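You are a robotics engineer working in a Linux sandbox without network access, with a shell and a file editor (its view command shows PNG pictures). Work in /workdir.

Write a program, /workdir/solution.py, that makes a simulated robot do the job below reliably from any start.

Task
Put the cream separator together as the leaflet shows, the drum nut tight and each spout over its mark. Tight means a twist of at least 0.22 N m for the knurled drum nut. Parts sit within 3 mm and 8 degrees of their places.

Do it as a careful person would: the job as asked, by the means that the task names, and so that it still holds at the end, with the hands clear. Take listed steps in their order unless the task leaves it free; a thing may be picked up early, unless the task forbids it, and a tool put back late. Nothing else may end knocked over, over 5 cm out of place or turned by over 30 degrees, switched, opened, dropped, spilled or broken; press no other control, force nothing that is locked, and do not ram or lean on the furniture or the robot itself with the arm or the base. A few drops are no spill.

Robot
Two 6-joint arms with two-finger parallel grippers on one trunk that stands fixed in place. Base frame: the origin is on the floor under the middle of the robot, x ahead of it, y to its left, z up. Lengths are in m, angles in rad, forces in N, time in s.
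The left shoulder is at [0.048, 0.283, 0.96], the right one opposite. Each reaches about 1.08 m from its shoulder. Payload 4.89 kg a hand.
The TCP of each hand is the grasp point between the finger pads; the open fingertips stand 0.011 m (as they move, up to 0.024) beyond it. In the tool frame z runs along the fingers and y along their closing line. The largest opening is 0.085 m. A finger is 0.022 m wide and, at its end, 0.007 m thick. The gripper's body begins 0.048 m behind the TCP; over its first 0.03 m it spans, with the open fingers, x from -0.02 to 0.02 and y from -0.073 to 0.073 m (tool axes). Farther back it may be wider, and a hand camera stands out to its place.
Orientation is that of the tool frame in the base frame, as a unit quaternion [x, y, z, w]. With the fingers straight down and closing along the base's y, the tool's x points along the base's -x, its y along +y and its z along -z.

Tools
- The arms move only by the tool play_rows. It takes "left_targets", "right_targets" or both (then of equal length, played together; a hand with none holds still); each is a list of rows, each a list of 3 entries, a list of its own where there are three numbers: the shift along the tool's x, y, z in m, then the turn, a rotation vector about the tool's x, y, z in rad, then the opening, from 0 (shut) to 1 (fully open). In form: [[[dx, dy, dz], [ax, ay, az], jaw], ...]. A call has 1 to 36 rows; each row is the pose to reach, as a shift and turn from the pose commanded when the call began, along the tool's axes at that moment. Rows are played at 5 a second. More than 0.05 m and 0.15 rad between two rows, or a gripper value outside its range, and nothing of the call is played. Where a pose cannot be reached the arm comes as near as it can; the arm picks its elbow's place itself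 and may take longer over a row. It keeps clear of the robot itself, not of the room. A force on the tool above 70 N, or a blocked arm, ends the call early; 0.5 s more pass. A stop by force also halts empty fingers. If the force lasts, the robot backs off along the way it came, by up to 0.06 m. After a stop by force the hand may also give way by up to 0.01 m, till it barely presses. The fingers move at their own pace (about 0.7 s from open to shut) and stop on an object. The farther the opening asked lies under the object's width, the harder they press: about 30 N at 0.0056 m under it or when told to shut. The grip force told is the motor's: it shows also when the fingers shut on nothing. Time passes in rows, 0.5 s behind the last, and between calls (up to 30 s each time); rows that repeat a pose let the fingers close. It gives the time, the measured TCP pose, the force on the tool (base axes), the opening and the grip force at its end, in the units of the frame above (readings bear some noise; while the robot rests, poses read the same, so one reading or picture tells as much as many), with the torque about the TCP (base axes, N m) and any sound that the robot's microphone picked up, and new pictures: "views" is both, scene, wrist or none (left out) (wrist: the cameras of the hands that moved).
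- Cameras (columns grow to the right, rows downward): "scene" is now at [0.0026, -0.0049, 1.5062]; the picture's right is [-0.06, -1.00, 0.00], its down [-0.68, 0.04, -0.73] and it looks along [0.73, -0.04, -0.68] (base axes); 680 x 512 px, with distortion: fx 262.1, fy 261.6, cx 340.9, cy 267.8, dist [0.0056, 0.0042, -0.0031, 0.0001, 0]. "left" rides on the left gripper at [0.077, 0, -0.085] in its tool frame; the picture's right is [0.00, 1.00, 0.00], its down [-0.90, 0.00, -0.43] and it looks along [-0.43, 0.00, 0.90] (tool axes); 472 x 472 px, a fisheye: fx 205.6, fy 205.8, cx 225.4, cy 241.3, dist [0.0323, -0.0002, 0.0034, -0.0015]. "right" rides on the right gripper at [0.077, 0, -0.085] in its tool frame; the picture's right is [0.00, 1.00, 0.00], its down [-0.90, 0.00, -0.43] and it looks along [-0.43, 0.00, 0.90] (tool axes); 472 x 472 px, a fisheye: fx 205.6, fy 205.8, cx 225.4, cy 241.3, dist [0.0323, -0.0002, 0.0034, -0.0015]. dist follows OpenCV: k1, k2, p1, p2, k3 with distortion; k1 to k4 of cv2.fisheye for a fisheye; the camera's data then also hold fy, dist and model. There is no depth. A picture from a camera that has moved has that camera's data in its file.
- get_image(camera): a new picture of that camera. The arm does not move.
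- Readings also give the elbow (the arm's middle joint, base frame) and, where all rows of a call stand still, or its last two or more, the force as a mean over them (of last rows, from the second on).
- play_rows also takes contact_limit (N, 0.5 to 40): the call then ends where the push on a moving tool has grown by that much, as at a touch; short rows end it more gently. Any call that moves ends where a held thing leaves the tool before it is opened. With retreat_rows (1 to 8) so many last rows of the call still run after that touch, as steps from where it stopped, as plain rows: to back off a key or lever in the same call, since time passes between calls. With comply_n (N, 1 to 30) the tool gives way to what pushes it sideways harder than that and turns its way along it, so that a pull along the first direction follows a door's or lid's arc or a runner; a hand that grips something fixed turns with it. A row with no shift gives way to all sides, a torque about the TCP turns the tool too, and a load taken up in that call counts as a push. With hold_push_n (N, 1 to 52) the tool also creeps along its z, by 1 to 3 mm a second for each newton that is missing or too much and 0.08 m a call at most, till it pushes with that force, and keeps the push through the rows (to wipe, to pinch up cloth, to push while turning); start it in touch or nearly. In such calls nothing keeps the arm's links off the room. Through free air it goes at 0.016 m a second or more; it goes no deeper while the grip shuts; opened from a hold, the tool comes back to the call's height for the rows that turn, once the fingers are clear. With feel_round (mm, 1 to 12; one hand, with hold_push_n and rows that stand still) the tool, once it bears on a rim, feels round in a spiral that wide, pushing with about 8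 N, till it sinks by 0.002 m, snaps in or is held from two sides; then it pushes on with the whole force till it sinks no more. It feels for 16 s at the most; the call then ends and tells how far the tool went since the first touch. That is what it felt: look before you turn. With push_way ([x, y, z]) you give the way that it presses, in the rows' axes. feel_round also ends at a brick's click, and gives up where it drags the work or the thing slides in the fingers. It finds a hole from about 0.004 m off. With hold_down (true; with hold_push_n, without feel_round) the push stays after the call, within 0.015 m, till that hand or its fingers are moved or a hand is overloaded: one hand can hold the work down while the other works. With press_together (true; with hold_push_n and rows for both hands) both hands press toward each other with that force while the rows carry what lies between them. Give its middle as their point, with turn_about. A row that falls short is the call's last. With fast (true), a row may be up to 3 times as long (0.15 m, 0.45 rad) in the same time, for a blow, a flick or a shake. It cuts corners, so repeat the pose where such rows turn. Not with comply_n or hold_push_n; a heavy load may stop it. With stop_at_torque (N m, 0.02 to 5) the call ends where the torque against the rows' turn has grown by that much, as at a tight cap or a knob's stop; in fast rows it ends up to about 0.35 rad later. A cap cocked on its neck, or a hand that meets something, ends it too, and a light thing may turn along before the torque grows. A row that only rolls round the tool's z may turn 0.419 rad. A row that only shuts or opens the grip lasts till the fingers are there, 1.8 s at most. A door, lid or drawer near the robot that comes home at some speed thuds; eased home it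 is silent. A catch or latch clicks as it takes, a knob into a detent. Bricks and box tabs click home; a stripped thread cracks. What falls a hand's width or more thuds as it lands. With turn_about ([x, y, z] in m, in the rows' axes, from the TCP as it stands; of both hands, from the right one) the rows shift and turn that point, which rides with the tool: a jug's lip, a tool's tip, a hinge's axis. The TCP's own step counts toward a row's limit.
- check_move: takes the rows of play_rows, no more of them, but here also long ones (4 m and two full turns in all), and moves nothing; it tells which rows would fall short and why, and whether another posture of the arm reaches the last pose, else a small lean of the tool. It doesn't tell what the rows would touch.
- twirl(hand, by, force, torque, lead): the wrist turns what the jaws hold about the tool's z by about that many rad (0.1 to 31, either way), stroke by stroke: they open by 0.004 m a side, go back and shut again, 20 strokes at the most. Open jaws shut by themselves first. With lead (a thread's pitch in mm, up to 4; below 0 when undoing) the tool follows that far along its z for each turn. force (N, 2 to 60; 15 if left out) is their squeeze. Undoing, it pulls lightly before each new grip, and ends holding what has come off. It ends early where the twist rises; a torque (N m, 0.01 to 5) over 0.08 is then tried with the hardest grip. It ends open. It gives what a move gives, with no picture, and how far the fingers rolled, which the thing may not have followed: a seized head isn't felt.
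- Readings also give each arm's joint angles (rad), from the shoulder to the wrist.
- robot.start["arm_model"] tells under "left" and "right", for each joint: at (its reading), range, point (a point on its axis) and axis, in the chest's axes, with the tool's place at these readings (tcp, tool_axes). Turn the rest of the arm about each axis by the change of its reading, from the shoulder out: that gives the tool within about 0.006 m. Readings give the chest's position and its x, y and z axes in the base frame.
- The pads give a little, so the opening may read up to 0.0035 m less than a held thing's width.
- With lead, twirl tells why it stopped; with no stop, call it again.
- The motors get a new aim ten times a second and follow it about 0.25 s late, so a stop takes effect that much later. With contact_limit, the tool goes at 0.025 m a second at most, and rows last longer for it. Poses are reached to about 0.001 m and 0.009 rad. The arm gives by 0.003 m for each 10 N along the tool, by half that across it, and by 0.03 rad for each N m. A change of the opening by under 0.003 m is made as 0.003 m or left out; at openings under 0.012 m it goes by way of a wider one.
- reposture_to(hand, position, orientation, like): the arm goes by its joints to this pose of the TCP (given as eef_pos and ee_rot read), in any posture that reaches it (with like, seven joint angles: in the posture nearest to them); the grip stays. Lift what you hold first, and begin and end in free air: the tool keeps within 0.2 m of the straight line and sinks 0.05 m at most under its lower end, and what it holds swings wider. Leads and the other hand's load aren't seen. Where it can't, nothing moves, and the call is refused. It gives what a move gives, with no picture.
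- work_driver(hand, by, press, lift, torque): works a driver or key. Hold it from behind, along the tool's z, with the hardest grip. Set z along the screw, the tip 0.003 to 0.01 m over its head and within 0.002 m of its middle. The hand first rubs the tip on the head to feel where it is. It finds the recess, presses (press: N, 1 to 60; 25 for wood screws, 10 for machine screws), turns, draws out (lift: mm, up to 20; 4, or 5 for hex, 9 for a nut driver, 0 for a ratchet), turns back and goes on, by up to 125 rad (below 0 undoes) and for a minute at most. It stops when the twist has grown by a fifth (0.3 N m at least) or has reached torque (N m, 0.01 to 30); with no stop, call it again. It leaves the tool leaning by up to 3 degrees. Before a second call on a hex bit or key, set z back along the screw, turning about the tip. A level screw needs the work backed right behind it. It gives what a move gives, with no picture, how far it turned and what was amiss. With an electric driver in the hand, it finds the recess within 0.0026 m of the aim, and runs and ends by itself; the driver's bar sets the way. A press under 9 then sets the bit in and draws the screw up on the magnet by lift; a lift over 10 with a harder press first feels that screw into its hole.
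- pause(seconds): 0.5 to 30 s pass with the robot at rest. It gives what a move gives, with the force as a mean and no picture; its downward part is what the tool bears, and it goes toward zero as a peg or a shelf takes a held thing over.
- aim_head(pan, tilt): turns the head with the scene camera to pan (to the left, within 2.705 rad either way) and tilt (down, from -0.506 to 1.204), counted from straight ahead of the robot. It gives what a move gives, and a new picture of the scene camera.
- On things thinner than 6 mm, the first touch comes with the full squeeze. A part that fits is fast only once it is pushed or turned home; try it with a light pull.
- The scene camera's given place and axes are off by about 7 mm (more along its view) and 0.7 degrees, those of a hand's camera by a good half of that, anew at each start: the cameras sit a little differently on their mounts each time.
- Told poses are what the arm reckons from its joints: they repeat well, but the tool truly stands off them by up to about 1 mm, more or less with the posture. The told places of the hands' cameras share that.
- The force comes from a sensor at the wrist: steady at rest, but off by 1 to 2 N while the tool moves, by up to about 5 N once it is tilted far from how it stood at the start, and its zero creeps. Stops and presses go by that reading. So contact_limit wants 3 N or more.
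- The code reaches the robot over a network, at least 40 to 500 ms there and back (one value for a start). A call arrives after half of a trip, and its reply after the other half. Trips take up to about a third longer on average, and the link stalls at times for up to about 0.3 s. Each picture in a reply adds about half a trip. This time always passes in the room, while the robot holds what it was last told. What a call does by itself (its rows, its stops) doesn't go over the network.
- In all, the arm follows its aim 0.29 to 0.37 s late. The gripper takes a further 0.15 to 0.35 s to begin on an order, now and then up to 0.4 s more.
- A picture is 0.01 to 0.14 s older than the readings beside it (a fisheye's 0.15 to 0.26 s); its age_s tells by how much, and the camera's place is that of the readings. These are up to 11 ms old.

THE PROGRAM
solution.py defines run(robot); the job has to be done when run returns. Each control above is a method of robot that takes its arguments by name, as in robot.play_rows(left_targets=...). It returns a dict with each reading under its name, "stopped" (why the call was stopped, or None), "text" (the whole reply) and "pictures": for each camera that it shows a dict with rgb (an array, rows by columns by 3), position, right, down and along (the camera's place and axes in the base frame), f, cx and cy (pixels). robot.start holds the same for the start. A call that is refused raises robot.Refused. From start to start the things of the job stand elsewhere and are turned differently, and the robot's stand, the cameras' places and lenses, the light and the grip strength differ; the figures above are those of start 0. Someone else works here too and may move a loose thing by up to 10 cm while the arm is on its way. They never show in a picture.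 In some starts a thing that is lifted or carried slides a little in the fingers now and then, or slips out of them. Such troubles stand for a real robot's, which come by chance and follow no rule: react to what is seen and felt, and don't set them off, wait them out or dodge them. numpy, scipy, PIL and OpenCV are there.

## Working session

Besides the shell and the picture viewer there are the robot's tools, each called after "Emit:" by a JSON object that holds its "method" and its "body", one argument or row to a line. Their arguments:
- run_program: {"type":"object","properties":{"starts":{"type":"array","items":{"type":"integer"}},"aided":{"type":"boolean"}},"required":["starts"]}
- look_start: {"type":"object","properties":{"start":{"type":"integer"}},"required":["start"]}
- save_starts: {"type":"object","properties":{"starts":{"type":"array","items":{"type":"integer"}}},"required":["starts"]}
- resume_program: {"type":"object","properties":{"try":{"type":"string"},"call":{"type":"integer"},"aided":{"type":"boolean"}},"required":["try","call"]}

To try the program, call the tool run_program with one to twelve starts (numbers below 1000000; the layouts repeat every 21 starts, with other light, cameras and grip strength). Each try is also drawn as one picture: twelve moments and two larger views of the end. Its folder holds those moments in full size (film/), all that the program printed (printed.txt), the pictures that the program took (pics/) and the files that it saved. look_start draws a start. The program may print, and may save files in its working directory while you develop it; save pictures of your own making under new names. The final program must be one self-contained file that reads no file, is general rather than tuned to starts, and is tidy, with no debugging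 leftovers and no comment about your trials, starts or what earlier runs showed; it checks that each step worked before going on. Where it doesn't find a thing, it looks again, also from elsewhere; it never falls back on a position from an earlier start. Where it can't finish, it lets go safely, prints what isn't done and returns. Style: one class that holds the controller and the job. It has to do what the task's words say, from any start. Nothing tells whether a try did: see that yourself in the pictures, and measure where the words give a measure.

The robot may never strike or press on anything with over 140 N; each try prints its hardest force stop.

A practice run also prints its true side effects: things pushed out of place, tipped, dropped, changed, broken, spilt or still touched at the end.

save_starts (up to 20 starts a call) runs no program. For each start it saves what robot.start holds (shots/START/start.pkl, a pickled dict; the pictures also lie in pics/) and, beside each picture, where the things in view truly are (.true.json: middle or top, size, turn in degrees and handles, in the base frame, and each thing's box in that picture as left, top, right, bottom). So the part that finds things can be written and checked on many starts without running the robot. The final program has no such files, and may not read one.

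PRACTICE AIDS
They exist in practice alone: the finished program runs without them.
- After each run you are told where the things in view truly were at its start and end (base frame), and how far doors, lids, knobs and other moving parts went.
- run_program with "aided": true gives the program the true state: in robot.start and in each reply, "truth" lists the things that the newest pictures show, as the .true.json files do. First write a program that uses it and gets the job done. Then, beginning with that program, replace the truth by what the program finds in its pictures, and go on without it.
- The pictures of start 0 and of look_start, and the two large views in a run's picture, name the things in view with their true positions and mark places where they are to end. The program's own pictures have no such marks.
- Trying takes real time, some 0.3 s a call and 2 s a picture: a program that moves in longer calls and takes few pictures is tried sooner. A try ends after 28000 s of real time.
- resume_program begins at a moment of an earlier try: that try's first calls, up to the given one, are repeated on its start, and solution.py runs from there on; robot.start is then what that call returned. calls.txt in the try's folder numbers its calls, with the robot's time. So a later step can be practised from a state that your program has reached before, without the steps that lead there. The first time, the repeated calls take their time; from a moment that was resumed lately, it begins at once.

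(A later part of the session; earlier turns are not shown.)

```bash
cd /workdir; sed -n 361,712p src/c_funcs.py
```

```text
    return shifted(pose, shifts)


def support(views, model, poses):
    """The evidence of several pictures: mostly the best one's, a little the second's."""
    scores = np.sort([evidence(view, model, poses) for view in views], axis=0)[::-1]
    return scores[0] if len(views) == 1 else 0.7 * scores[0] + 0.3 * scores[1]


def scores_of(views, model, poses):
    return np.concatenate([support(views, model, poses[first:first + 400])
                           for first in range(0, len(poses), 400)])


def best_pose(views, model, poses):
    scores = scores_of(views, model, poses)
    return poses[scores.argmax()], scores.max()


def fit_mount(views, mount, model, housing):
    """The camera's true mount and the housing's pose, from pictures of it all round."""
    middle = np.array([0, 0, model.height, 1])
    sighted = []
    for view in views:
        pose, _ = best_pose([view], model, poses_round(housing, 0.015, 0.003))
        pose, _ = best_pose([view], model, poses_round(pose, 0.003, MM, np.arange(-3, 4) * 0.003))
        sighted.append(np.linalg.inv(view.camera) @ pose @ middle)
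    spread = np.r_[0.003, 0.003, 0.005, [0.006] * 3, 0.02, 0.02]

    def misfit(change):
        place = shifted(housing, [*change[6:], 0]) @ middle
        errors = [(np.linalg.inv(view.tool @ mount @ nudge(change)) @ place - seen)[:3]
                  / (0.0005, 0.0005, 0.0015) for view, seen in zip(views, sighted)]
        return np.r_[np.concatenate(errors), change / spread]

    rough = least_squares(misfit, np.zeros(8), loss="soft_l1", x_scale=spread).x

    def sightings(change):
        for view in views:
            view.camera = view.tool @ mount @ nudge(rough + change)
            yield view, model, shifted(housing, [*(rough + change)[6:], 0])

    change = fit_edges(sightings, spread / 2, (1.5, 1.0, 1.0))
    return mount @ nudge(rough + change), list(sightings(change))[0][2]


def turned(pose, yaws, pivot=None):
    """The pose turned by each of the angles about the vertical through pivot, or its own origin."""
    centre = shifted(np.eye(4), pose[:3, 3] if pivot is None else pivot)
    return spun(centre, yaws) @ np.linalg.inv(centre) @ pose


def spun(pose, yaws):
    """The pose turned about the part's own axis by each of the angles."""
    return pose @ nudge(np.outer(yaws, (0, 0, 0, 0, 0, 1)))


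def all_round(degrees):
    return np.radians(np.arange(0, 360, degrees))


def aim_channel(views, model, pose):
    """The part's pose, turned so that its channel, if it has one, lies where the pictures show it."""
    _, channel = ring_and_channel(model)
    return best_pose(views, channel, spun(pose, all_round(0.75)))[0] if len(channel.edges) else pose


def find_mark(views, housing, name):
    """The direction from the housing's axis to a spout's label, and how well the label shows."""
    angles = np.radians(np.arange(0, 360, 0.5))
    outward = np.column_stack([np.cos(angles), np.sin(angles), 0 * angles])
    wall = transform(housing, LABEL_RADIUS * outward + np.arange(0.076, 0.098, 0.002)[:, None, None] * UP)
    total, weights = 0, 1e-3
    for view in views:
        pixels, distance = project(view, wall)
        facing = (unit(view.camera[:3, 3] - wall) * outward).sum(-1)
        weight = np.maximum(facing - 0.15, 0) * (sample(view.depth, pixels, cv2.INTER_NEAREST) > distance)
        _, red, yellow = np.moveaxis(sample(view.colour, pixels), -1, 0)
        label = (red < 0.55) & ((yellow > 0.5) == (name == "cream spout"))
        total, weights = total + (label * weight).sum(0), weights + weight.sum(0)
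    off = np.abs(wrap(angles - angles[:, None])) / LABEL_HALF_ANGLE
    inside, beside = off < 1, (off >= 1) & (off < 1.4)
    score = (inside / inside.sum(1) - beside / beside.sum(1)) @ (total / weights)
    return angles[score.argmax()], score.max()


def find_leaflet(view):
    """Points on an upright wall over the leaflet's foot, where paper follows on bare table."""
    spots = np.moveaxis(np.mgrid[0.9:1.4:0.005, -0.6:0.6:0.005, TABLE:TABLE + 1][..., 0], 0, -1)
    colours = sample(view.colour, project(view, spots)[0])
    paper = ((colours[..., 0] > 0.05) & (colours[..., 1] > 0.1)).astype(np.float32)
    width = int(LEAFLET_WIDTH / 0.005)
    pattern = np.full((24, width + 16), -2, np.float32)
    pattern[8:, 8:-8] = 1
    score = cv2.matchTemplate(paper, pattern, cv2.TM_CCORR)
    row, column = np.unravel_index(score.argmax(), score.shape)
    wall = np.mgrid[-0.015:0, -0.015:LEAFLET_WIDTH + 0.02:0.01, 0:LEAFLET_HEIGHT:0.01]
    return spots[row + 8, column + 8] + wall.reshape(3, -1).T


def table_spots(step=0.004):
    """A grid of points at the table's height, as far as the arms can reach."""
    return np.moveaxis(np.mgrid[0.45:1.25:step, -0.85:0.85:step, TABLE:TABLE + 1][..., 0], 0, -1)


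def find_table(view):
    """The corners of the table's top, as far as the arms can reach."""
    spots = table_spots()
    bare = (np.abs(sample(view.colour, project(view, spots)[0])) < (0.5, 0.06, 0.06)).all(-1)
    bare = cv2.morphologyEx(bare.astype(np.uint8), cv2.MORPH_OPEN, np.ones((7, 7)))
    _, patches = cv2.connectedComponents(bare)
    sizes = np.bincount(patches[bare > 0])
    return ConvexHull(spots[sizes[patches] > 0.1 * sizes.max(), :2]).equations


def inset(table, points):
    """How far inside the table's edge the points lie."""
    return -(points[..., :2] @ table[:, :2].T + table[:, 2]).max(-1)


def relief_of(points):
    """A map of how high above the table these surface points reach."""
    relief = np.zeros((700, 500), np.float32)
    columns, rows = np.round((points[:, :2] + (0, 1.05)) / 0.003).astype(int).T
    np.maximum.at(relief, (rows.clip(0, 699), columns.clip(0, 499)), points[:, 2] - TABLE)
    return cv2.morphologyEx(relief, cv2.MORPH_CLOSE, np.ones((3, 3)))


def height_over(relief, points):
    ground = sample(relief, (points[..., :2] + (0, 1.05)) / 0.003, cv2.INTER_NEAREST)
    return points[..., 2] - TABLE - ground


def hidden_by(view, points):
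    """The view with all that lies behind these surface points marked as out of sight."""
    pixels, distance = project(view, points)
    depth = np.full_like(view.depth, 9)
    columns, rows = np.round(pixels).astype(int).clip(0, len(depth) - 1).T
    np.minimum.at(depth, (rows, columns), distance + 0.008)
    depth = cv2.morphologyEx(depth, cv2.MORPH_OPEN, np.ones((7, 7)))
    return altered(view, depth=np.minimum(view.depth, depth))


def without_edges_of(view, things):
    """The view with the edges that belong to these things, pairs of model and pose, left out."""
    free = np.ones(view.depth.shape, np.uint8)
    for model, pose in things:
        pixels, direction, _, seen = visible_edges(view, model, pose)
        edges = model.edges[seen & (edge_match(view.edges, pixels, direction) > 0.4)]
        ends = edges[:, None, :3] + np.array([[-0.003], [0.003]]) * edges[:, None, 3:6]
        pixels = project(view, transform(pose, ends))[0]
        cv2.polylines(free, list(np.round(pixels * 8).astype(np.int32)), False, 0, 2, shift=3)
    return altered(view, depth=view.depth * free, edges=view.edges * free[..., None])


def presence(views, name, points):
    """How well the pictures agree that there is the part's colour, not the table's, at the points."""
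    total, count = 0, 0.3
    for view in views:
        pixels, distance = project(view, points)
        colours = sample(view.colour, pixels)
        seen = sample(view.depth, pixels, cv2.INTER_NEAREST) > distance
        foreign = 1 - np.exp(-0.5 * ((colours[..., 1:] / 0.06) ** 2).sum(-1))
        total, count = total + colour_match(name, colours) * foreign * seen, count + seen
    return total / count


def likelihood_map(views, model, spots, ground):
    """For a grid of spots, how likely the part is to lie there, on the table or on the ground given."""
    likely = np.max([presence(views, model.name, spots + (base + height)[..., None] * UP)
                     for base in (ground, 0 * ground) for height in (0.006, 0.015, 0.03)
                     if height < max(model.height, 0.016)], 0)
    return cv2.GaussianBlur(likely, (0, 0), 0.4 * model.radius / 0.004)


def refine(views, model, pose):
    """The exact pose of a part that rests near the given pose."""
    views = [view for view in views if edge_evidence(view, model, pose)[1] > 0.2]
    pivot = (pose @ (0, 0, model.height / 2, 1))[:3]
    has_heading = "spout" in model.name or abs(pose[2, 2]) < 0.99

    def moved(change):
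        return shifted(turned(pose, change[2:], pivot)[0], (*change[:2], 0))

    if not views:
        return pose
    return moved(fit_edges(lambda change: [(view, model, moved(change)) for view in views],
                           (0.004, 0.004, 0.1 if has_heading else 1e-6)))


def search(views, model, spots):
    """The best pose for a part that stands upright at any of the spots, and its evidence."""
    above = altered(views[0], camera=pose_of((0.01, 0, 3), roll=np.pi))
    _, seen, _, facing = in_sight(above, np.eye(4), model.faces, model.face_sight)
    faces = some(model.faces[seen * facing >= 0.4 * (seen * facing).max(), :3], 10)
    edges = some(model.edges[visible_edges(above, model, np.eye(4))[2]], 30)
    rough, best = [blurred(view) for view in views], np.zeros(len(spots))
    for view in rough:
        pixels, distance = project(view, spots[:, None] + faces)
        free = sample(view.depth, pixels, cv2.INTER_NEAREST) > distance
        colour = colour_match(model.name, sample(view.colour, pixels)) * free
        colour = colour.sum(1) / np.maximum(free.sum(1), 6)
        keep = np.flatnonzero(colour > 0.25)
        pixels, ahead = (project(view, spots[keep, None] + edges[:, :3] + step * edges[:, 3:6])[0]
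                         for step in (0, MM))
        agree = edge_match(view.edges, pixels, unit(ahead - pixels)).mean(1)
        best[keep] = np.maximum(best[keep], colour[keep] * agree)
    poses, found = shifted(np.eye(4), spots[np.argsort(-best)[:400]]), []
    for pose in poses[np.argsort(-scores_of(rough, model, poses))[:2]]:
        pose, _ = best_pose(views, model, poses_round(pose, 0.003, MM))
        pose = refine(views, model, aim_channel(views, model, pose))
        found.append((pose, support(views, model, pose)))
    return max(found, key=lambda entry: entry[1])


def agreement(views, model, poses):
    """The evidence that all the pictures but the worst one give for each pose."""
    return np.concatenate([
        np.sort([evidence(view, model, batch) for view in views], axis=0)[1:].mean(0)
        for batch in np.array_split(poses, len(poses) // 1000 + 1)])


def scattered(views, model, centre, relief, random, count=30000):
    """Random poses near centre, where the part's colour shows: at rest, or dropped on what is there."""
    spots = table_spots()
    weights = likelihood_map(views, model, spots, -height_over(relief, spots)) ** 3 + 1e-9
    weights *= np.hypot(*np.moveaxis(spots - centre, -1, 0)[:2]) < 0.18
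    places = random.choice(spots.reshape(-1, 3), count, p=weights.ravel() / weights.sum())
    resting = random.random(count) < 0.4
    tilts = np.where(resting, random.choice(np.array(model.rests)[:, 0], count),
                     np.pi * random.random(count) ** 1.5)
    poses = shifted(np.eye(4), places + random.normal(size=(count, 3)) * (0.002, 0.002, 0))
    poses[:, :3, :3] = Rotation.from_euler(
        "ZY", np.column_stack([random.uniform(0, 2 * np.pi, count), tilts])).as_matrix()
    poses = shifted(poses, -poses[:, :3, 2] * model.height / 2)
    points = transform(poses, some(model.edges, 100)[:, :3])
    heights = np.where(resting[:, None], points[..., 2] - TABLE, height_over(relief, points))
    return shifted(poses, -heights.min(1)[:, None] * UP)


def fit_freely(views, model, pose):
    """The pose near the given one, shifted and tilted any way, that fits the pictures best."""
    change = fit_edges(lambda values: [(view, model, pose @ nudge(values)) for view in views],
                       (0.003, 0.003, 0.003, 0.06, 0.06, 0.03))
    return pose @ nudge(change)


def plausibility(model, poses, relief, tolerance):
    """Near 1 for poses in which the part rests on the table, a little less where it lies on things."""
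    points = transform(poses, some(model.edges, 100)[:, :3])
    tilts = np.arccos(poses[:, 2, 2].clip(-1, 1))
    off_rest = np.abs(tilts[:, None] - np.array(model.rests)[:, 0]).min(1) * 0.04
    resting = np.hypot(points[..., 2].min(1) - TABLE, off_rest)
    sunk = height_over(cv2.erode(relief, np.ones((3, 3))), points).min(1).clip(max=0)
    near = cv2.dilate(relief, np.ones((3, 3)))
    gap = height_over(np.where(near > 0, near, np.float32(-1)), points).min(1).clip(min=0)
    return np.maximum(1 / (1 + (resting / tolerance) ** 4) * (0.8 + 0.2 * (sunk > -tolerance)),
                      0.85 / (1 + (np.hypot(sunk, gap) / tolerance) ** 4))


def fittest(poses, scores, count):
    """That many of the best poses, some of them from each range of tilts."""
    ranges = np.digitize(poses[:, 2, 2], (-0.7, 0.2, 0.9))
    leads = [scores[ranges == index].max(initial=0) for index in range(4)]
    order = np.argsort(-scores)
    places = np.zeros(len(order))
    for index, lead in enumerate(leads):
        places[order[ranges[order] == index]] = np.arange((ranges == index).sum()) / (lead + 1e-3) ** 2
    return poses[np.argsort(places, kind="stable")[:count]]


def locate(views, model, centre, relief, guesses, random):
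    """Poses for a part that lies near centre in any way at all, with the evidence for each.

    Many random poses climb toward better evidence in ever sharper pictures; the poorer drop out.
    """
    body, _ = ring_and_channel(model)
    coarse = reduced(body, *(random.permutation(len(samples))[:count]
                             for samples, count in ((body.edges, 110), (body.faces, 30))))

    def rate(poses, step):
        rough = [blurred(view, 3 * step) for view in views]
        return agreement(rough, coarse, poses) * plausibility(body, poses, relief, 0.003 + 0.005 * step)

    poses = scattered(views, body, centre, relief, random)
    scores, middle = rate(poses, 1), pose_of(model.height / 2 * UP)
    for count, step in ((300, 1), (150, 0.8), (80, 0.6), (40, 0.45), (24, 0.3), (16, 0.2)):
        steps = random.normal(size=(count, 40, 6)) * step * (0.004, 0.004, 0.004, 0.15, 0.15, 0)
        steps[:, 0] = 0
        poses = fittest(poses, scores, count)[:, None] @ middle @ nudge(steps) @ np.linalg.inv(middle)
        scores = rate(poses.reshape(-1, 4, 4), step).reshape(count, -1)
        poses, scores = poses[np.arange(count), scores.argmax(1)], scores.max(1)
    poses = [*fittest(poses, scores, 8), *(group[agreement(views, body, group).argmax()] for group in guesses)]
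    poses = np.array([fit_freely(views, model, aim_channel(views, model, pose)) for pose in poses])
    likely = plausibility(model, poses, relief, 0.004)
    likely[8:] = 1
    return poses, agreement(views, model, poses) * likely


def side_view(housing, yaw):
    """The tool's pose from which its camera looks along the heading yaw at the housing's wall."""
    tool = tool_pose(housing[:3, 3] + 0.1 * UP, yaw, 0.4)
    camera = tool @ CAMERA_MOUNT
    return shifted(tool, tool[:3, 3] - camera[:3, 3] - 0.26 * camera[:3, 2])


def blurred(view, width=1.2):
    """The view with its edges smeared out, for searches in coarse steps."""
    return altered(view, edges=(1 + 0.4 * width) * cv2.GaussianBlur(view.edges, (0, 0), width))


def as_seen(view, model, pose):
    """The model with only the edges that this picture shows, each laid exactly on the picture's."""
    index, pixels, normal, weight = nearest_edges(view, model, pose, 1.5)
    model = reduced(model, index, slice(None))
    points, eye = model.edges[:, :3], (np.linalg.inv(pose) @ view.camera)[:3, 3]
    across = MM * unit(np.cross(points - eye, model.edges[:, 3:6]))
    here, beside = (project(view, transform(pose, points + step * across))[0] for step in (0, 1))
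    points += across * (((pixels - here) * normal).sum(1) / ((beside - here) * normal).sum(1))[:, None]
    return reduced(model, weight > 0.4, slice(None))


def fit_pose(view, model, pose, frame, spread):
    """The pose near the given one that fits the picture best, and the evidence of its edges.

    spread tells how far it may shift and turn along the axes of frame.
    """
    local = np.linalg.inv(frame) @ pose
    change = fit_edges(lambda values: [(view, model, frame @ nudge(values) @ local)], spread)
    pose = frame @ nudge(change) @ local
    return pose, edge_evidence(view, model, pose)[0]


def fit_slides(view, model, pose, pads, spread):
    """Fits for a held part that may have slid or swung far between the pads."""
    slides = nudge([spread * (x / 2, 0, z / 2, 0, 0.8 * pitch, 0)
                    for x, z, pitch in product(range(-5, 6), range(-3, 9), range(-8, 9))])
    poses, rough = pads @ slides @ np.linalg.inv(pads) @ pose, blurred(view)
    scores = np.concatenate([edge_evidence(rough, model, batch)[0]
                             for batch in np.array_split(poses, 8)])
    return [fit_pose(view, model, start, pads, spread) for start in poses[np.argsort(-scores)[:8]]]


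def levelled(model, pose):
    """The same pose with the part's y level where its shape allows, and stood up if it nearly stands."""
    if model.name == "drum nut" and pose[2, 2] < 0:
        pose = pose @ pose_of(model.height * UP, pitch=np.pi)
    if tilt_of(pose) < 0.12 and abs(pose[2, 3] - TABLE) < 0.005:
        return pose_of((*pose[:2, 3], TABLE), yaw_of(pose))
    if "spout" in model.name:
        return pose
    return pose_of(pose[:3, 3], np.arctan2(pose[1, 2], pose[0, 2]), tilt_of(pose))
```

```bash
cd /workdir; cat src/d_kin.py
```

```text
def arm_posture(hand, tools):
    """For tool poses: the reach to spare, the wrist's roll, the arm's heading and balls round it."""
    base = np.array([BASE_X, SIDE[hand] * BASE_Y, SHOULDER])
    along = tools[..., :3, 2]
    wrist = tools[..., :3, 3] - TOOL_LENGTH * along
    x, y, _ = np.moveaxis(wrist - base, -1, 0)
    heading = np.arctan2(y, x) + SIDE[hand] * np.arcsin(ARM_OFFSET / np.hypot(x, y))
    across = np.stack([-np.sin(heading), np.cos(heading), 0 * heading], -1)
    outward = unit(np.cross(along, across))
    bend = wrist - WRIST_OFFSET * outward
    forearm_end = bend + SIDE[hand] * ARM_OFFSET * across
    span = np.linalg.norm(forearm_end - base, axis=-1, keepdims=True)
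    ahead = (UPPER_ARM ** 2 - FOREARM ** 2 + span ** 2) / (2 * span)
    line = (forearm_end - base) / span
    elbow = (base + ahead * line
             + np.sqrt(np.maximum(UPPER_ARM ** 2 - ahead ** 2, 0)) * np.cross(line, across))
    roll = np.arctan2(-(outward * tools[..., :3, 1]).sum(-1), -(outward * tools[..., :3, 0]).sum(-1))
    balls = [wrist + 0.02 * outward, (wrist + bend) / 2, bend - 0.02 * outward,
             (bend + forearm_end) / 2]
    balls += [forearm_end + share * (elbow - forearm_end) for share in np.linspace(0, 1, 7)]
    return SimpleNamespace(slack=UPPER_ARM + FOREARM - span[..., 0], roll=roll, heading=heading,
                           line=line, balls=np.stack(balls, -2))


FINGER_ENDS = 8


def hand_balls(opening):
    """Balls (x, y, z, radius) that fill the hand; the fingers' ends come first."""
    half, tip = opening / 2, fingertip(opening)
    finger = [(0.007, half + 0.0035, tip - 0.004, 0.004), (-0.007, half + 0.0035, tip - 0.004, 0.004),
              (0, half + 0.005, tip - 0.016, 0.01), (0, half + 0.006, tip - 0.03, 0.011),
              (0, half + 0.015, tip - 0.05, 0.019), (0, half / 2 + 0.028, -0.055, 0.022),
              (0, 0.05 + opening / 10, -0.078, 0.02)]
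    fingers = [(x, side * y, z, radius) for x, y, z, radius in finger for side in (-1, 1)]
    body = [(0, 0, -z, 0.04) for z in (0.095, 0.125, 0.155, 0.185, 0.215, 0.245)]
    camera = [(0.083, 0, -0.1, 0.025), (0.055, 0, -0.115, 0.012), (-0.043, 0, -0.1, 0.023)]
    return np.array(fingers + body + camera)


def clearance(hand, tools, opening, things, load=None):
    """The gap that arm, hand and load leave to the table and the things (a tree of points)."""
    balls, links = hand_balls(opening), arm_posture(hand, tools).balls
    centres = np.concatenate([transform(tools, balls[:, :3]), links], -2)
    radii = np.r_[balls[:, 3], np.full(links.shape[-2], 0.048)]
    gaps = things.query(centres, distance_upper_bound=0.09)[0] - radii
    over_table = centres[..., 2] - radii - TABLE
    over_table[..., :FINGER_ENDS] += 0.04 * (over_table[..., :FINGER_ENDS] > 0.001)
    gap = np.minimum(gaps, over_table).min(-1)
    if load is not None:
        points = transform(tools, load)
        gap = np.minimum(gap, things.query(points, distance_upper_bound=0.04)[0].min(-1))
        gap = np.minimum(gap, points[..., 2].min(-1) - TABLE)
    return np.minimum(gap, 0.04)


def within_reach(hand, tools, slack=0.004):
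    """The poses, drawn in toward the arm's base as far as the arm's length demands."""
    for _ in range(6):
        posture = arm_posture(hand, tools)
        short = np.maximum(slack - posture.slack, 0)
        if not short.any():
            break
        tools = shifted(tools, -short[..., None] * unit(posture.line * (1, 1, 0)))
    return tools


def between(hand, start, end, step, turn=0.12):
    """Tool poses that ease from start to end; the wrist rolls the way that its range allows."""
    ends = np.array([start, end])
    angles = Rotation.from_matrix((ends @ FLIP)[:, :3, :3]).as_euler("ZYX")
    posture = arm_posture(hand, ends)
    near = posture.heading + posture.roll
    angles[:, 0] = near + wrap(angles[:, 0] - near)
    shift, swing = end[:3, 3] - start[:3, 3], angles[1] - angles[0]
    count = int(1.26 * max(np.linalg.norm(shift) / step, np.linalg.norm(swing) / turn)) + 1
    time = np.arange(1, count + 1)[:, None] / count
    shares = time - np.sin(2 * np.pi * time) / (8 * np.pi)
    path = shifted(np.eye(4), start[:3, 3] + shares * shift)
    path[:, :3, :3] = Rotation.from_euler("ZYX", angles[0] + shares * swing).as_matrix()
    return path @ FLIP


def at_height(pose, height):
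    return shifted(pose, (height - pose[2, 3]) * UP)


def detours(start, goal, random):
    """Corners for paths from start to goal: straight, over the top, low and then up, roundabout."""
    yield []
    top = max(start[2, 3], goal[2, 3])
    for height in top + np.arange(0, 0.2, 0.03):
        yield [at_height(start, height), at_height(goal, height)]
    back = unit((start - goal)[:3, 3] * (1, 1, 0))
    for height, short, aside in product(np.arange(start[2, 3], goal[2, 3] - 0.04, 0.02)[:4],
                                        (0.11, 0.14, 0.17, 0.21), (0, -0.07, 0.07, -0.14, 0.14)):
        first, last = at_height(start, height), shifted(goal, short * back)
        middle = shifted(first, (last - first)[:3, 3] * (0.5, 0.5, 0) + aside * np.cross(UP, back))
        yield [first, *[middle][:aside != 0], at_height(last, height), last]
    for _ in range(60):
        height = top + random.uniform(0, 0.15)
        first, last = (shifted(end, random.uniform((-0.1, -0.1, 0), (0.1, 0.1, 0.04))
                               * random.integers(2)) for end in (start, goal))
        yield [first, at_height(first, height), at_height(last, height), last]


def path_through(hand, corners):
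    """Rows of tool poses from the first corner through the others."""
    inner = [within_reach(hand, corner, 0.01) for corner in corners[1:-1]]
    legs = [between(hand, *leg, 0.035) for leg in zip(corners[:1] + inner, inner + corners[-1:])
            if not np.allclose(*leg)]
    return within_reach(hand, np.concatenate(legs + [corners[-1:]]), 0.001)


def exposure(path, load, relief):
    """How badly a load would fall, from high up or onto things, summed over the rows of a path."""
    points = transform(path, some(load, 60))
    height = points[..., 2] - TABLE
    return (height.min(1) + 0.15 * (height_over(relief, points) < height - MM).any(1)).sum()


def parking_pose(hand):
    return tool_pose((0.5, SIDE[hand] * 0.55, 1.08))


def backed(tools, distance):
    """Tool poses drawn back along the fingers."""
    return shifted(tools, -np.asarray(distance)[..., None] * tools[..., :3, 2])


def tilted(model, yaw, tilts):
    """The part on the table at each of the tilts, tipped about the closing line of a grip at yaw."""
    return laid_down(model, np.array([pose_of(pitch=tilt) for tilt in tilts]) @ pose_of(yaw=-yaw))


def landing(model, tool, yaw, opening):
    """The most upright rest that a grip can leave the part in, with the tilts to let go at.

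    Returns the rest's rank and pairs of the tilt at letting go and the tilt of the rest.
    """
    balls = np.vstack([hand_balls(opening), (0, 0, -TOOL_LENGTH, 0.06)])
    for rank, (rest, limit) in enumerate(model.rests):
        if limit - rest < 0.25 and rest < np.pi:
            continue
        tilts = np.array([(sign * (rest + share * (limit - rest)), sign * rest)
                          for share in (0, 0.3, 0.5, 0.65, 0.8) for sign in (1, -1)])
        tools = tilted(model, yaw, tilts[:, 0]) @ tool
        gaps = transform(tools, balls[:, :3])[..., 2] - balls[:, 3] - TABLE
        usable = (gaps.min(1) > 0.0015) & (gaps[:, FINGER_ENDS:].min(1) > 0.006) & (tools[:, 2, 2] < -0.05)
        if usable.any():
            return rank, tilts[usable]
    return len(model.rests), []


def grips_on(model):
    """The ways to hold a part, each with the tool's pose in the part's frame.

    A grip may be turned about the part's axis by any of its spins.
    """
    grips, body, spout = [], cKDTree(model.cloud), "spout" in model.name
    for hold, degrees in product(HOLDS[model.name], range(-176, 177, 8)):
        if not hold.leans[0] <= abs(degrees) <= hold.leans[1]:
            continue
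        lean, width = np.radians(degrees), hold.width * MM
        opening, cosine = min(width + SPARE_OPENING, FULL_OPENING), np.cos(lean)
        level = max(hold.height, hold.floor + 11 * abs(np.sin(lean)) + max(6 * cosine, -20 * cosine))
        spins = (range(45, 316, 15) if hold.radial else [0]) if spout else range(0, 360, 15)
        balls = hand_balls(opening)
        for yaw in (np.pi / 2, -np.pi / 2) if hold.radial else (0, np.pi)[:1 + spout]:
            tool = tool_pose(np.array([hold.offset, 0, level]) * MM, yaw, lean)
            extent = -transform(np.linalg.inv(tool), model.cloud)[:, 2].min()
            tool = backed(tool, fingertip(width) - hold.depth * MM)
            way = pose_of(yaw=np.radians(np.median(spins))) @ backed(tool, np.array([0, 0.01, 0.025]))
            gaps = body.query(transform(way, balls[:, :3]))[0] - balls[:, 3]
            if gaps[:, FINGER_ENDS:].min() > 0.002 and gaps.min() > -0.001:
                rank, tilts = landing(model, tool, yaw, opening)
                grips.append(SimpleNamespace(
                    tool=tool, yaw=yaw, spins=np.radians(spins), width=width, opening=opening,
                    approach=min(extent, 0.06) + 0.04, rank=rank, tilts=tilts, radial=hold.radial,
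                    seats=abs(degrees) <= hold.seating, handicap=0.5 * (hold.radial or yaw == np.pi)))
    return grips


def merit(hand, tools, opening, things):
    """How well the arm can stand at each tool pose: up to about 1, and below 0 where it cannot."""
    posture = arm_posture(hand, tools)
    least = np.minimum((posture.slack - 0.0005) / 0.02, (2.95 - np.abs(posture.roll)) / 0.3)
    usable = least > 0
    least[usable] = np.minimum(
        least[usable], (clearance(hand, tools[usable], opening, things) - 0.002) / 0.015)
    return np.where(least > 0, np.minimum(least, 1) + 0.1 - 0.03 * np.abs(posture.roll), -1)


def taking_merit(hand, tools, grip, things):
    """The merit of gripping at the tool poses, coming in along the fingers and lifting."""
    ways = [backed(tools, share * grip.approach) for share in (0.3, 0.6, 1)]
    ways = [within_reach(hand, way, 0.02) for way in ways + [shifted(tools, 0.025 * UP)]]
    return merit(hand, np.array(ways + [tools, shifted(tools, 0.01 * UP)]), grip.opening, things).min(0)


def putting_merit(hand, tools, grip, things, drop):
    """The merit of coming straight down to the tool poses, and of drawing back from them."""
    ways = [shifted(tools, share * drop * UP) for share in (0, 0.3, 0.6, 1)]
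    ways.append(within_reach(hand, backed(tools, grip.approach), 0.02))
    return merit(hand, np.array(ways), grip.opening, things).min(0)
```

```bash
cd /workdir; sed -n 1,330p src/e_class.py
```

```text
class SeparatorAssembler:
    """Drives the two arms, one at a time, keeps track of the parts and does the job."""

    def __init__(self, robot):
        self.robot = robot
        self.reading = robot.start
        self.models = {name: build_model(name) for name in OUTLINES}
        self.grips = {name: grips_on(self.models[name]) for name in STEPS}
        self.hand = HANDS[0]
        self.aim = self.tool()
        self.opening = FULL_OPENING
        self.load = None
        self.mount = dict.fromkeys(HANDS, CAMERA_MOUNT)
        self.table_colour = {}
        self.housing = {}
        self.marks = {}
        self.leaflet = np.empty((0, 3))
        self.table = None
        self.poses = {}
        self.seated = []
        self.refuted = []
        self.failed_grips = []
        self.random = np.random.default_rng(0)

    # Moving

    def tool(self):
        pose = pose_of(self.reading[self.hand + "_eef_pos"])
        pose[:3, :3] = Rotation.from_quat(self.reading[self.hand + "_ee_rot"]).as_matrix()
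        return pose

    def width(self):
        return self.reading[self.hand + "_gripper_width"]

    def play(self, tools, **options):
        """Plays tool poses as rows. Returns why that was stopped, or None."""
        tools, stopped = list(tools), None
        while tools and not stopped:
            changes = np.array([change_between(self.aim, tool) for tool in tools[:36]])
            count = np.r_[np.linalg.norm(changes[:, 3:], axis=1) < 2.9, False].argmin()
            jaw = self.opening / FULL_OPENING
            rows = [[change[:3].tolist(), change[3:].tolist(), jaw] for change in changes[:count]]
            try:
                self.reading = self.robot.play_rows(**{self.hand + "_targets": rows}, **options)
            except self.robot.Refused as refusal:
                raise StepFailed(f"a move was refused ({refusal})") from refusal
            stopped = self.reading["stopped"]
            self.aim = self.tool() if stopped or "hold_push_n" in options else tools[count - 1]
            tools = tools[count:]
            if self.load and stopped:
                self.reading = self.robot.pause(seconds=0.5)
            if self.load and self.width() < self.load.grip.width / 2:
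                name, self.load = self.load.name, None
                raise StepFailed(f"the {name} slipped out of the fingers")
        return stopped

    def move(self, goal, step=0.03, **options):
        goal = within_reach(self.hand, goal, 0.0005)
        return self.play([*between(self.hand, self.aim, goal, step), goal], **options)

    def settle(self, goal):
        """Goes the last bit to a pose in free air, as exactly as the arm can."""
        for _ in range(3):
            self.move(goal, 0.015)
            error = change_between(goal, self.tool())
            if np.linalg.norm(error[:3]) < 0.6 * MM and np.linalg.norm(error[3:]) < 0.006:
                return
            self.aim = goal @ nudge(0.8 * error)

    def set_opening(self, opening):
        self.opening = opening
        self.play([self.aim] * 3)

    def surfaces(self, names):
        clouds = [transform(self.poses[name], self.models[name].cloud) for name in names]
        return np.vstack(clouds + [self.leaflet])

    def obstacles(self, *left_out):
        return cKDTree(self.surfaces(name for name in self.poses if name not in left_out))

    def travel(self, goal):
        """Goes to a pose in free air by a path that keeps clear of the things and a load low."""
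        hand, start, goal = self.hand, self.aim, within_reach(self.hand, goal, 0.001)
        things, opening, load = self.obstacles(), max(self.opening, self.width()), None
        paths = (path_through(hand, [start, *corners, goal])
                 for corners in detours(start, goal, self.random))
        if self.load:
            load = transform(self.load.pose, some(self.models[self.load.name].cloud, 400))
            relief = relief_of(things.data)
            paths = sorted(paths, key=lambda path: exposure(path, load, relief))
        gaps = clearance(hand, np.array([start, goal]), opening, things, load)
        best_lack, best = np.inf, None
        for path in paths:
            wanted = [gap + 0.3 * np.linalg.norm(path[:, :3, 3] - end[:3, 3], axis=1)
                      for gap, end in zip(gaps, (start, goal))]
            wanted = np.clip(np.minimum(*wanted), 0.006, 0.03)
            lack = (1 - clearance(hand, path, opening, things, load) / wanted).max()
            if lack < best_lack:
                best_lack, best = lack, path
            if lack < 0.25:
                break
        if self.play(best, **({"contact_limit": 8} if best_lack > 0.6 else {})):
            raise StepFailed(f"the {hand} hand was stopped on its way")
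        self.aim = goal @ nudge(0.7 * change_between(goal, self.tool()))

    def park(self):
        self.travel(parking_pose(self.hand))

    def take_turn(self, hand):
        """Makes this hand the working one, with the other one parked."""
        if hand != self.hand:
            self.park()
            self.hand = hand
            self.aim, self.opening = self.tool(), min(self.width(), FULL_OPENING)

    # Seeing

    def look(self):
        hand = self.hand
        picture = self.robot.get_image(camera=hand)["pictures"][hand]
        left, _, right = np.linalg.svd(np.column_stack(
            [picture[key] for key in ("right", "down", "along")]))
        tool = self.tool()
        tool[:3, :3] = left @ right @ CAMERA_MOUNT[:3, :3].T
        view = make_view(picture, tool, self.mount[hand], self.width(), self.table_colour.get(hand))
        self.table_colour.setdefault(hand, view.table)
        return hidden_by(view, self.surfaces(["housing"] + self.seated)) if self.seated else view

    def look_from(self, tool):
        self.travel(tool)
        self.play([self.aim])
        return self.look()

    def overview(self):
        """Finds the table, the leaflet and, roughly, the housing with the head's camera."""
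        model = self.models["housing"]
        self.take_turn(HANDS[1])
        self.take_turn(HANDS[0])
        for pan, tilt in ((0, 0.72), (0.15, 0.85), (-0.15, 0.6)):
            view = make_view(self.robot.aim_head(pan=pan, tilt=tilt)["pictures"]["scene"])
            self.table = find_table(view)
            pose, score = search([view], model, self.free_spots("housing"))
            if score > 0.25:
                self.poses["housing"], self.leaflet = pose, find_leaflet(view)
                return
        raise StepFailed("the housing is not to be seen")

    def calibrate(self):
        """Measures the housing, a spout's mark and the camera's mount with the working hand."""
        hand, model, housing = self.hand, self.models["housing"], self.poses["housing"]
        side, spout = SIDE[hand], "milk spout" if hand == "left" else "cream spout"
        above = housing[:3, 3] + (-0.02, side * 0.03, 0.16)
        views = [self.look_from(tool_pose(above, side * yaw)) for yaw in (1.5, 0, -1.9)]
        housing, _ = best_pose(views, model, poses_round(housing, 0.04, 0.004))
        views.append(self.look_from(side_view(housing, -side * 0.87)))
        mount, housing = fit_mount(views, self.mount[hand], model, housing)
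        if support(views, model, housing) < 0.3:
            raise StepFailed("the housing could not be measured")
        self.mount[hand], self.housing[hand], self.poses["housing"] = mount, housing, housing
        for yaw in (-0.4, -1.3, 0.2, None):
            self.marks[spout], score = find_mark(views, housing, spout)
            if score > 0.7:
                return
            if yaw is None:
                raise StepFailed(f"the mark for the {spout} is not to be seen")
            views.append(self.look_from(side_view(housing, side * yaw)))

    def survey(self, hand, x=0.83):
        """Pictures of one hand's side of the table."""
        self.take_turn(hand)
        self.opening = FULL_OPENING
        height = max(1.03, self.stack_top() + 0.08)
        middle = self.poses["housing"][1, 3] / 2
        return [self.look_from(tool_pose((x, middle + SIDE[hand] * y, height), 0, 0.15))
                for y in (0.15, 0.45)]

    def has_room(self, name, spots):
        """Whether the part could stand at each of the spots: on the table and not in another thing."""
        room = inset(self.table, spots) > 0
        for other, pose in self.poses.items():
            if other != name and {name, other} != {"tank tap", "tap holder"}:
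                apart = 0.8 * (self.models[other].radius + self.models[name].radius)
                room &= np.linalg.norm((spots - pose[:3, 3])[..., :2], axis=-1) > apart
        return room

    def free_spots(self, name, near=None):
        spots = table_spots()
        spots = spots[self.has_room(name, spots)]
        return spots if near is None else spots[np.hypot(*(spots - near)[:, :2].T) < 0.13]

    def find_parts(self, views, names):
        """Notes where the named things stand on the table, the clearest ones first."""
        found = {name: search(views, self.models[name], self.free_spots(name)) for name in names}
        while found:
            name = max(found, key=lambda key: found[key][1])
            pose, score = found.pop(name)
            if score < LIKELY:
                break
            if self.has_room(name, pose[:3, 3]):
                self.poses[name] = pose
            else:
                found[name] = search(views, self.models[name], self.free_spots(name))

    def look_round(self, place):
        """Pictures of a place from four sides."""
        self.take_turn("left" if place[1] > self.poses["housing"][1, 3] else "right")
        self.opening, things, views = FULL_OPENING, self.obstacles(), []
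        over = shifted(tool_pose((*place[:2], TABLE + 0.17)), np.arange(0, 0.3, 0.02)[:, None] * UP)
        for roll in (-2.3, -0.8, 0.8, 2.3):
            yaw = arm_posture(self.hand, over[0]).heading + roll
            tools = within_reach(self.hand, over @ pose_of(yaw=-yaw) @ pose_of((0.03, 0, 0)), 0.01)
            gaps = clearance(self.hand, tools, FULL_OPENING, things)
            views.append(self.look_from(tools[gaps.clip(max=0.035).argmax()]))
        return views

    def hiding_places(self, name, near):
        """Places to look for a lost part: where it was last, then wherever its colour shows."""
        if near is not None:
            yield near
        spots = table_spots()
        for x in (0.83, 0.68, 0.95):
            views = self.survey("left", x) + self.survey("right", x)
            known = self.surfaces(other for other in self.poses if other != name)
            likely = likelihood_map([hidden_by(view, known) for view in views], self.models[name],
                                    spots, np.zeros(spots.shape[:2]))
            likely *= self.has_room(name, spots)
            for _ in range(2):
                place = spots.reshape(-1, 3)[likely.argmax()]
                likely *= np.linalg.norm(spots - place, axis=-1) > 0.12
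                yield place
            yield self.poses["housing"][:3, 3]

    def find_near(self, name, place):
        """Looks at a place from all sides; returns the likeliest pose of the part and its evidence."""
        model, views = self.models[name], self.look_round(place)
        self.follow_parts(views, name)
        others = [other for other in self.poses if other != name]
        known = self.surfaces(others)
        views = [without_edges_of(hidden_by(view, known),
                                  [(self.models[other], self.poses[other]) for other in others])
                 for view in views]
        over_seat = np.arange(0, max(self.drop(name), MM), MM)[:, None] * UP
        guesses = [shifted(self.seats(name, self.hand)[0], over_seat)]
        if len(self.free_spots(name, place)):
            guesses.append(search(views, model, self.free_spots(name, place))[0][None])
        poses, scores = locate(views, model, place, relief_of(known), guesses, self.random)
        for refuted in self.refuted:
            scores[np.abs(poses - refuted)[:, :3, 2:].max(1) @ (1, 30) < 0.6] *= 0.6
        return poses[scores.argmax()], scores.max()

    def find_again(self, name, near=None):
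        """Looks for a lost part, however it lies. Meanwhile room is left for it on top of the stack."""
        self.poses[name] = at_height(self.poses["housing"], self.stack_top())
        visited, best, best_score = [], None, FAINT
        for count, place in enumerate(self.hiding_places(name, near)):
            if all(np.hypot(*(place - other)[:2]) > 0.04 for other in visited):
                visited.append(place)
                pose, score = self.find_near(name, place)
                if score > best_score:
                    best, best_score = pose, score
            if best_score > (CLEAR if count < 3 else LIKELY if count < 6 else FAINT):
                self.poses[name] = levelled(self.models[name], best)
                return
        del self.poses[name]
        raise StepFailed(f"the {name} is not to be seen")

    def follow_parts(self, views, *left_out):
        """Follows loose things near the camera that have been moved."""
        for name, pose in self.poses.items():
            model = self.models[name]
            if name in ("housing", *self.seated, *left_out) or tilt_of(pose) > 0.01:
                continue
            in_view = [view for view in views if edge_evidence(view, model, pose)[1] > 0.5]
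            if in_view and best_pose(in_view, model, poses_round(pose, 0.002, MM))[1] < 0.2:
                found, score = search(views, model, self.free_spots(name, pose[:3, 3]))
                if score > CLEAR:
                    self.poses[name] = found

    def measure_load(self):
        """Notes whether and how the held part has slid in the fingers.

        The small dark nut shows too little of itself to tell more than a slide along them.
        """
        load, view = self.load, self.look()
        pose, pads = view.tool @ load.pose, view.tool @ PADS
        spread = SLIDE_SPREAD * ((0.01, 0.01, 1, 0.01, 0.01, 0.01) if load.name == "drum nut" else 1)
        before = edge_evidence(view, load.model, pose)[0]
        fitted, score = fit_pose(view, load.model, pose, pads, spread)
        if max(score, before) < 0.75 * load.score:
            fits = [(fitted, score + 0.03)] + fit_slides(view, load.model, pose, pads, spread)
            fitted, score = max(fits, key=lambda fit: fit[1])
        if score > 1.1 * before + 0.01:
            load.pose = np.linalg.inv(view.tool) @ fitted

    # Planning

    def stack_top(self):
        return max(self.poses[name][2, 3] + self.models[name].height
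                   for name in ["housing"] + self.seated)

    def seats(self, name, hand):
        """The poses in which a part is seated: a spout over its mark, others turned any way."""
        yaws = [self.marks[name]] if name in self.marks else all_round(10)
        return spun(self.housing[hand] @ pose_of(STEPS[name] * MM * UP), yaws)

    def drop(self, name):
        """How far above its seat a part has to come in to pass over what is there."""
        return self.stack_top() + 0.012 - TABLE - STEPS[name] * MM

    def seating_merits(self, name, things):
        """For each hand and grip, how well the hand can seat the part when it holds it so."""
        return {hand: [putting_merit(hand, self.seats(name, hand) @ grip.tool, grip, things,
                                     self.drop(name)).max() if grip.seats else -1
                       for grip in self.grips[name]] for hand in HANDS}

    def choices(self, name, pose, seating, things, below=np.inf):
        """The grips with which a part can be taken at a pose, best first.

        A grip's detour is 0 if it seats the part, else 1 more than the rank of the rest it leads to.
        Only grips with a detour below the given one are considered.
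        """
        choices = []
        for hand in HANDS:
            for grip, putting in zip(self.grips[name], seating[hand]):
                detour = 0 if putting > 0 else 1 + grip.rank
                tools = spun(pose, grip.spins) @ grip.tool
                usable = np.flatnonzero((np.abs(tools[:, 2, 1]) < 0.45) & (tools[:, 2, 2] < -0.25))
                if detour >= below or not len(usable):
```

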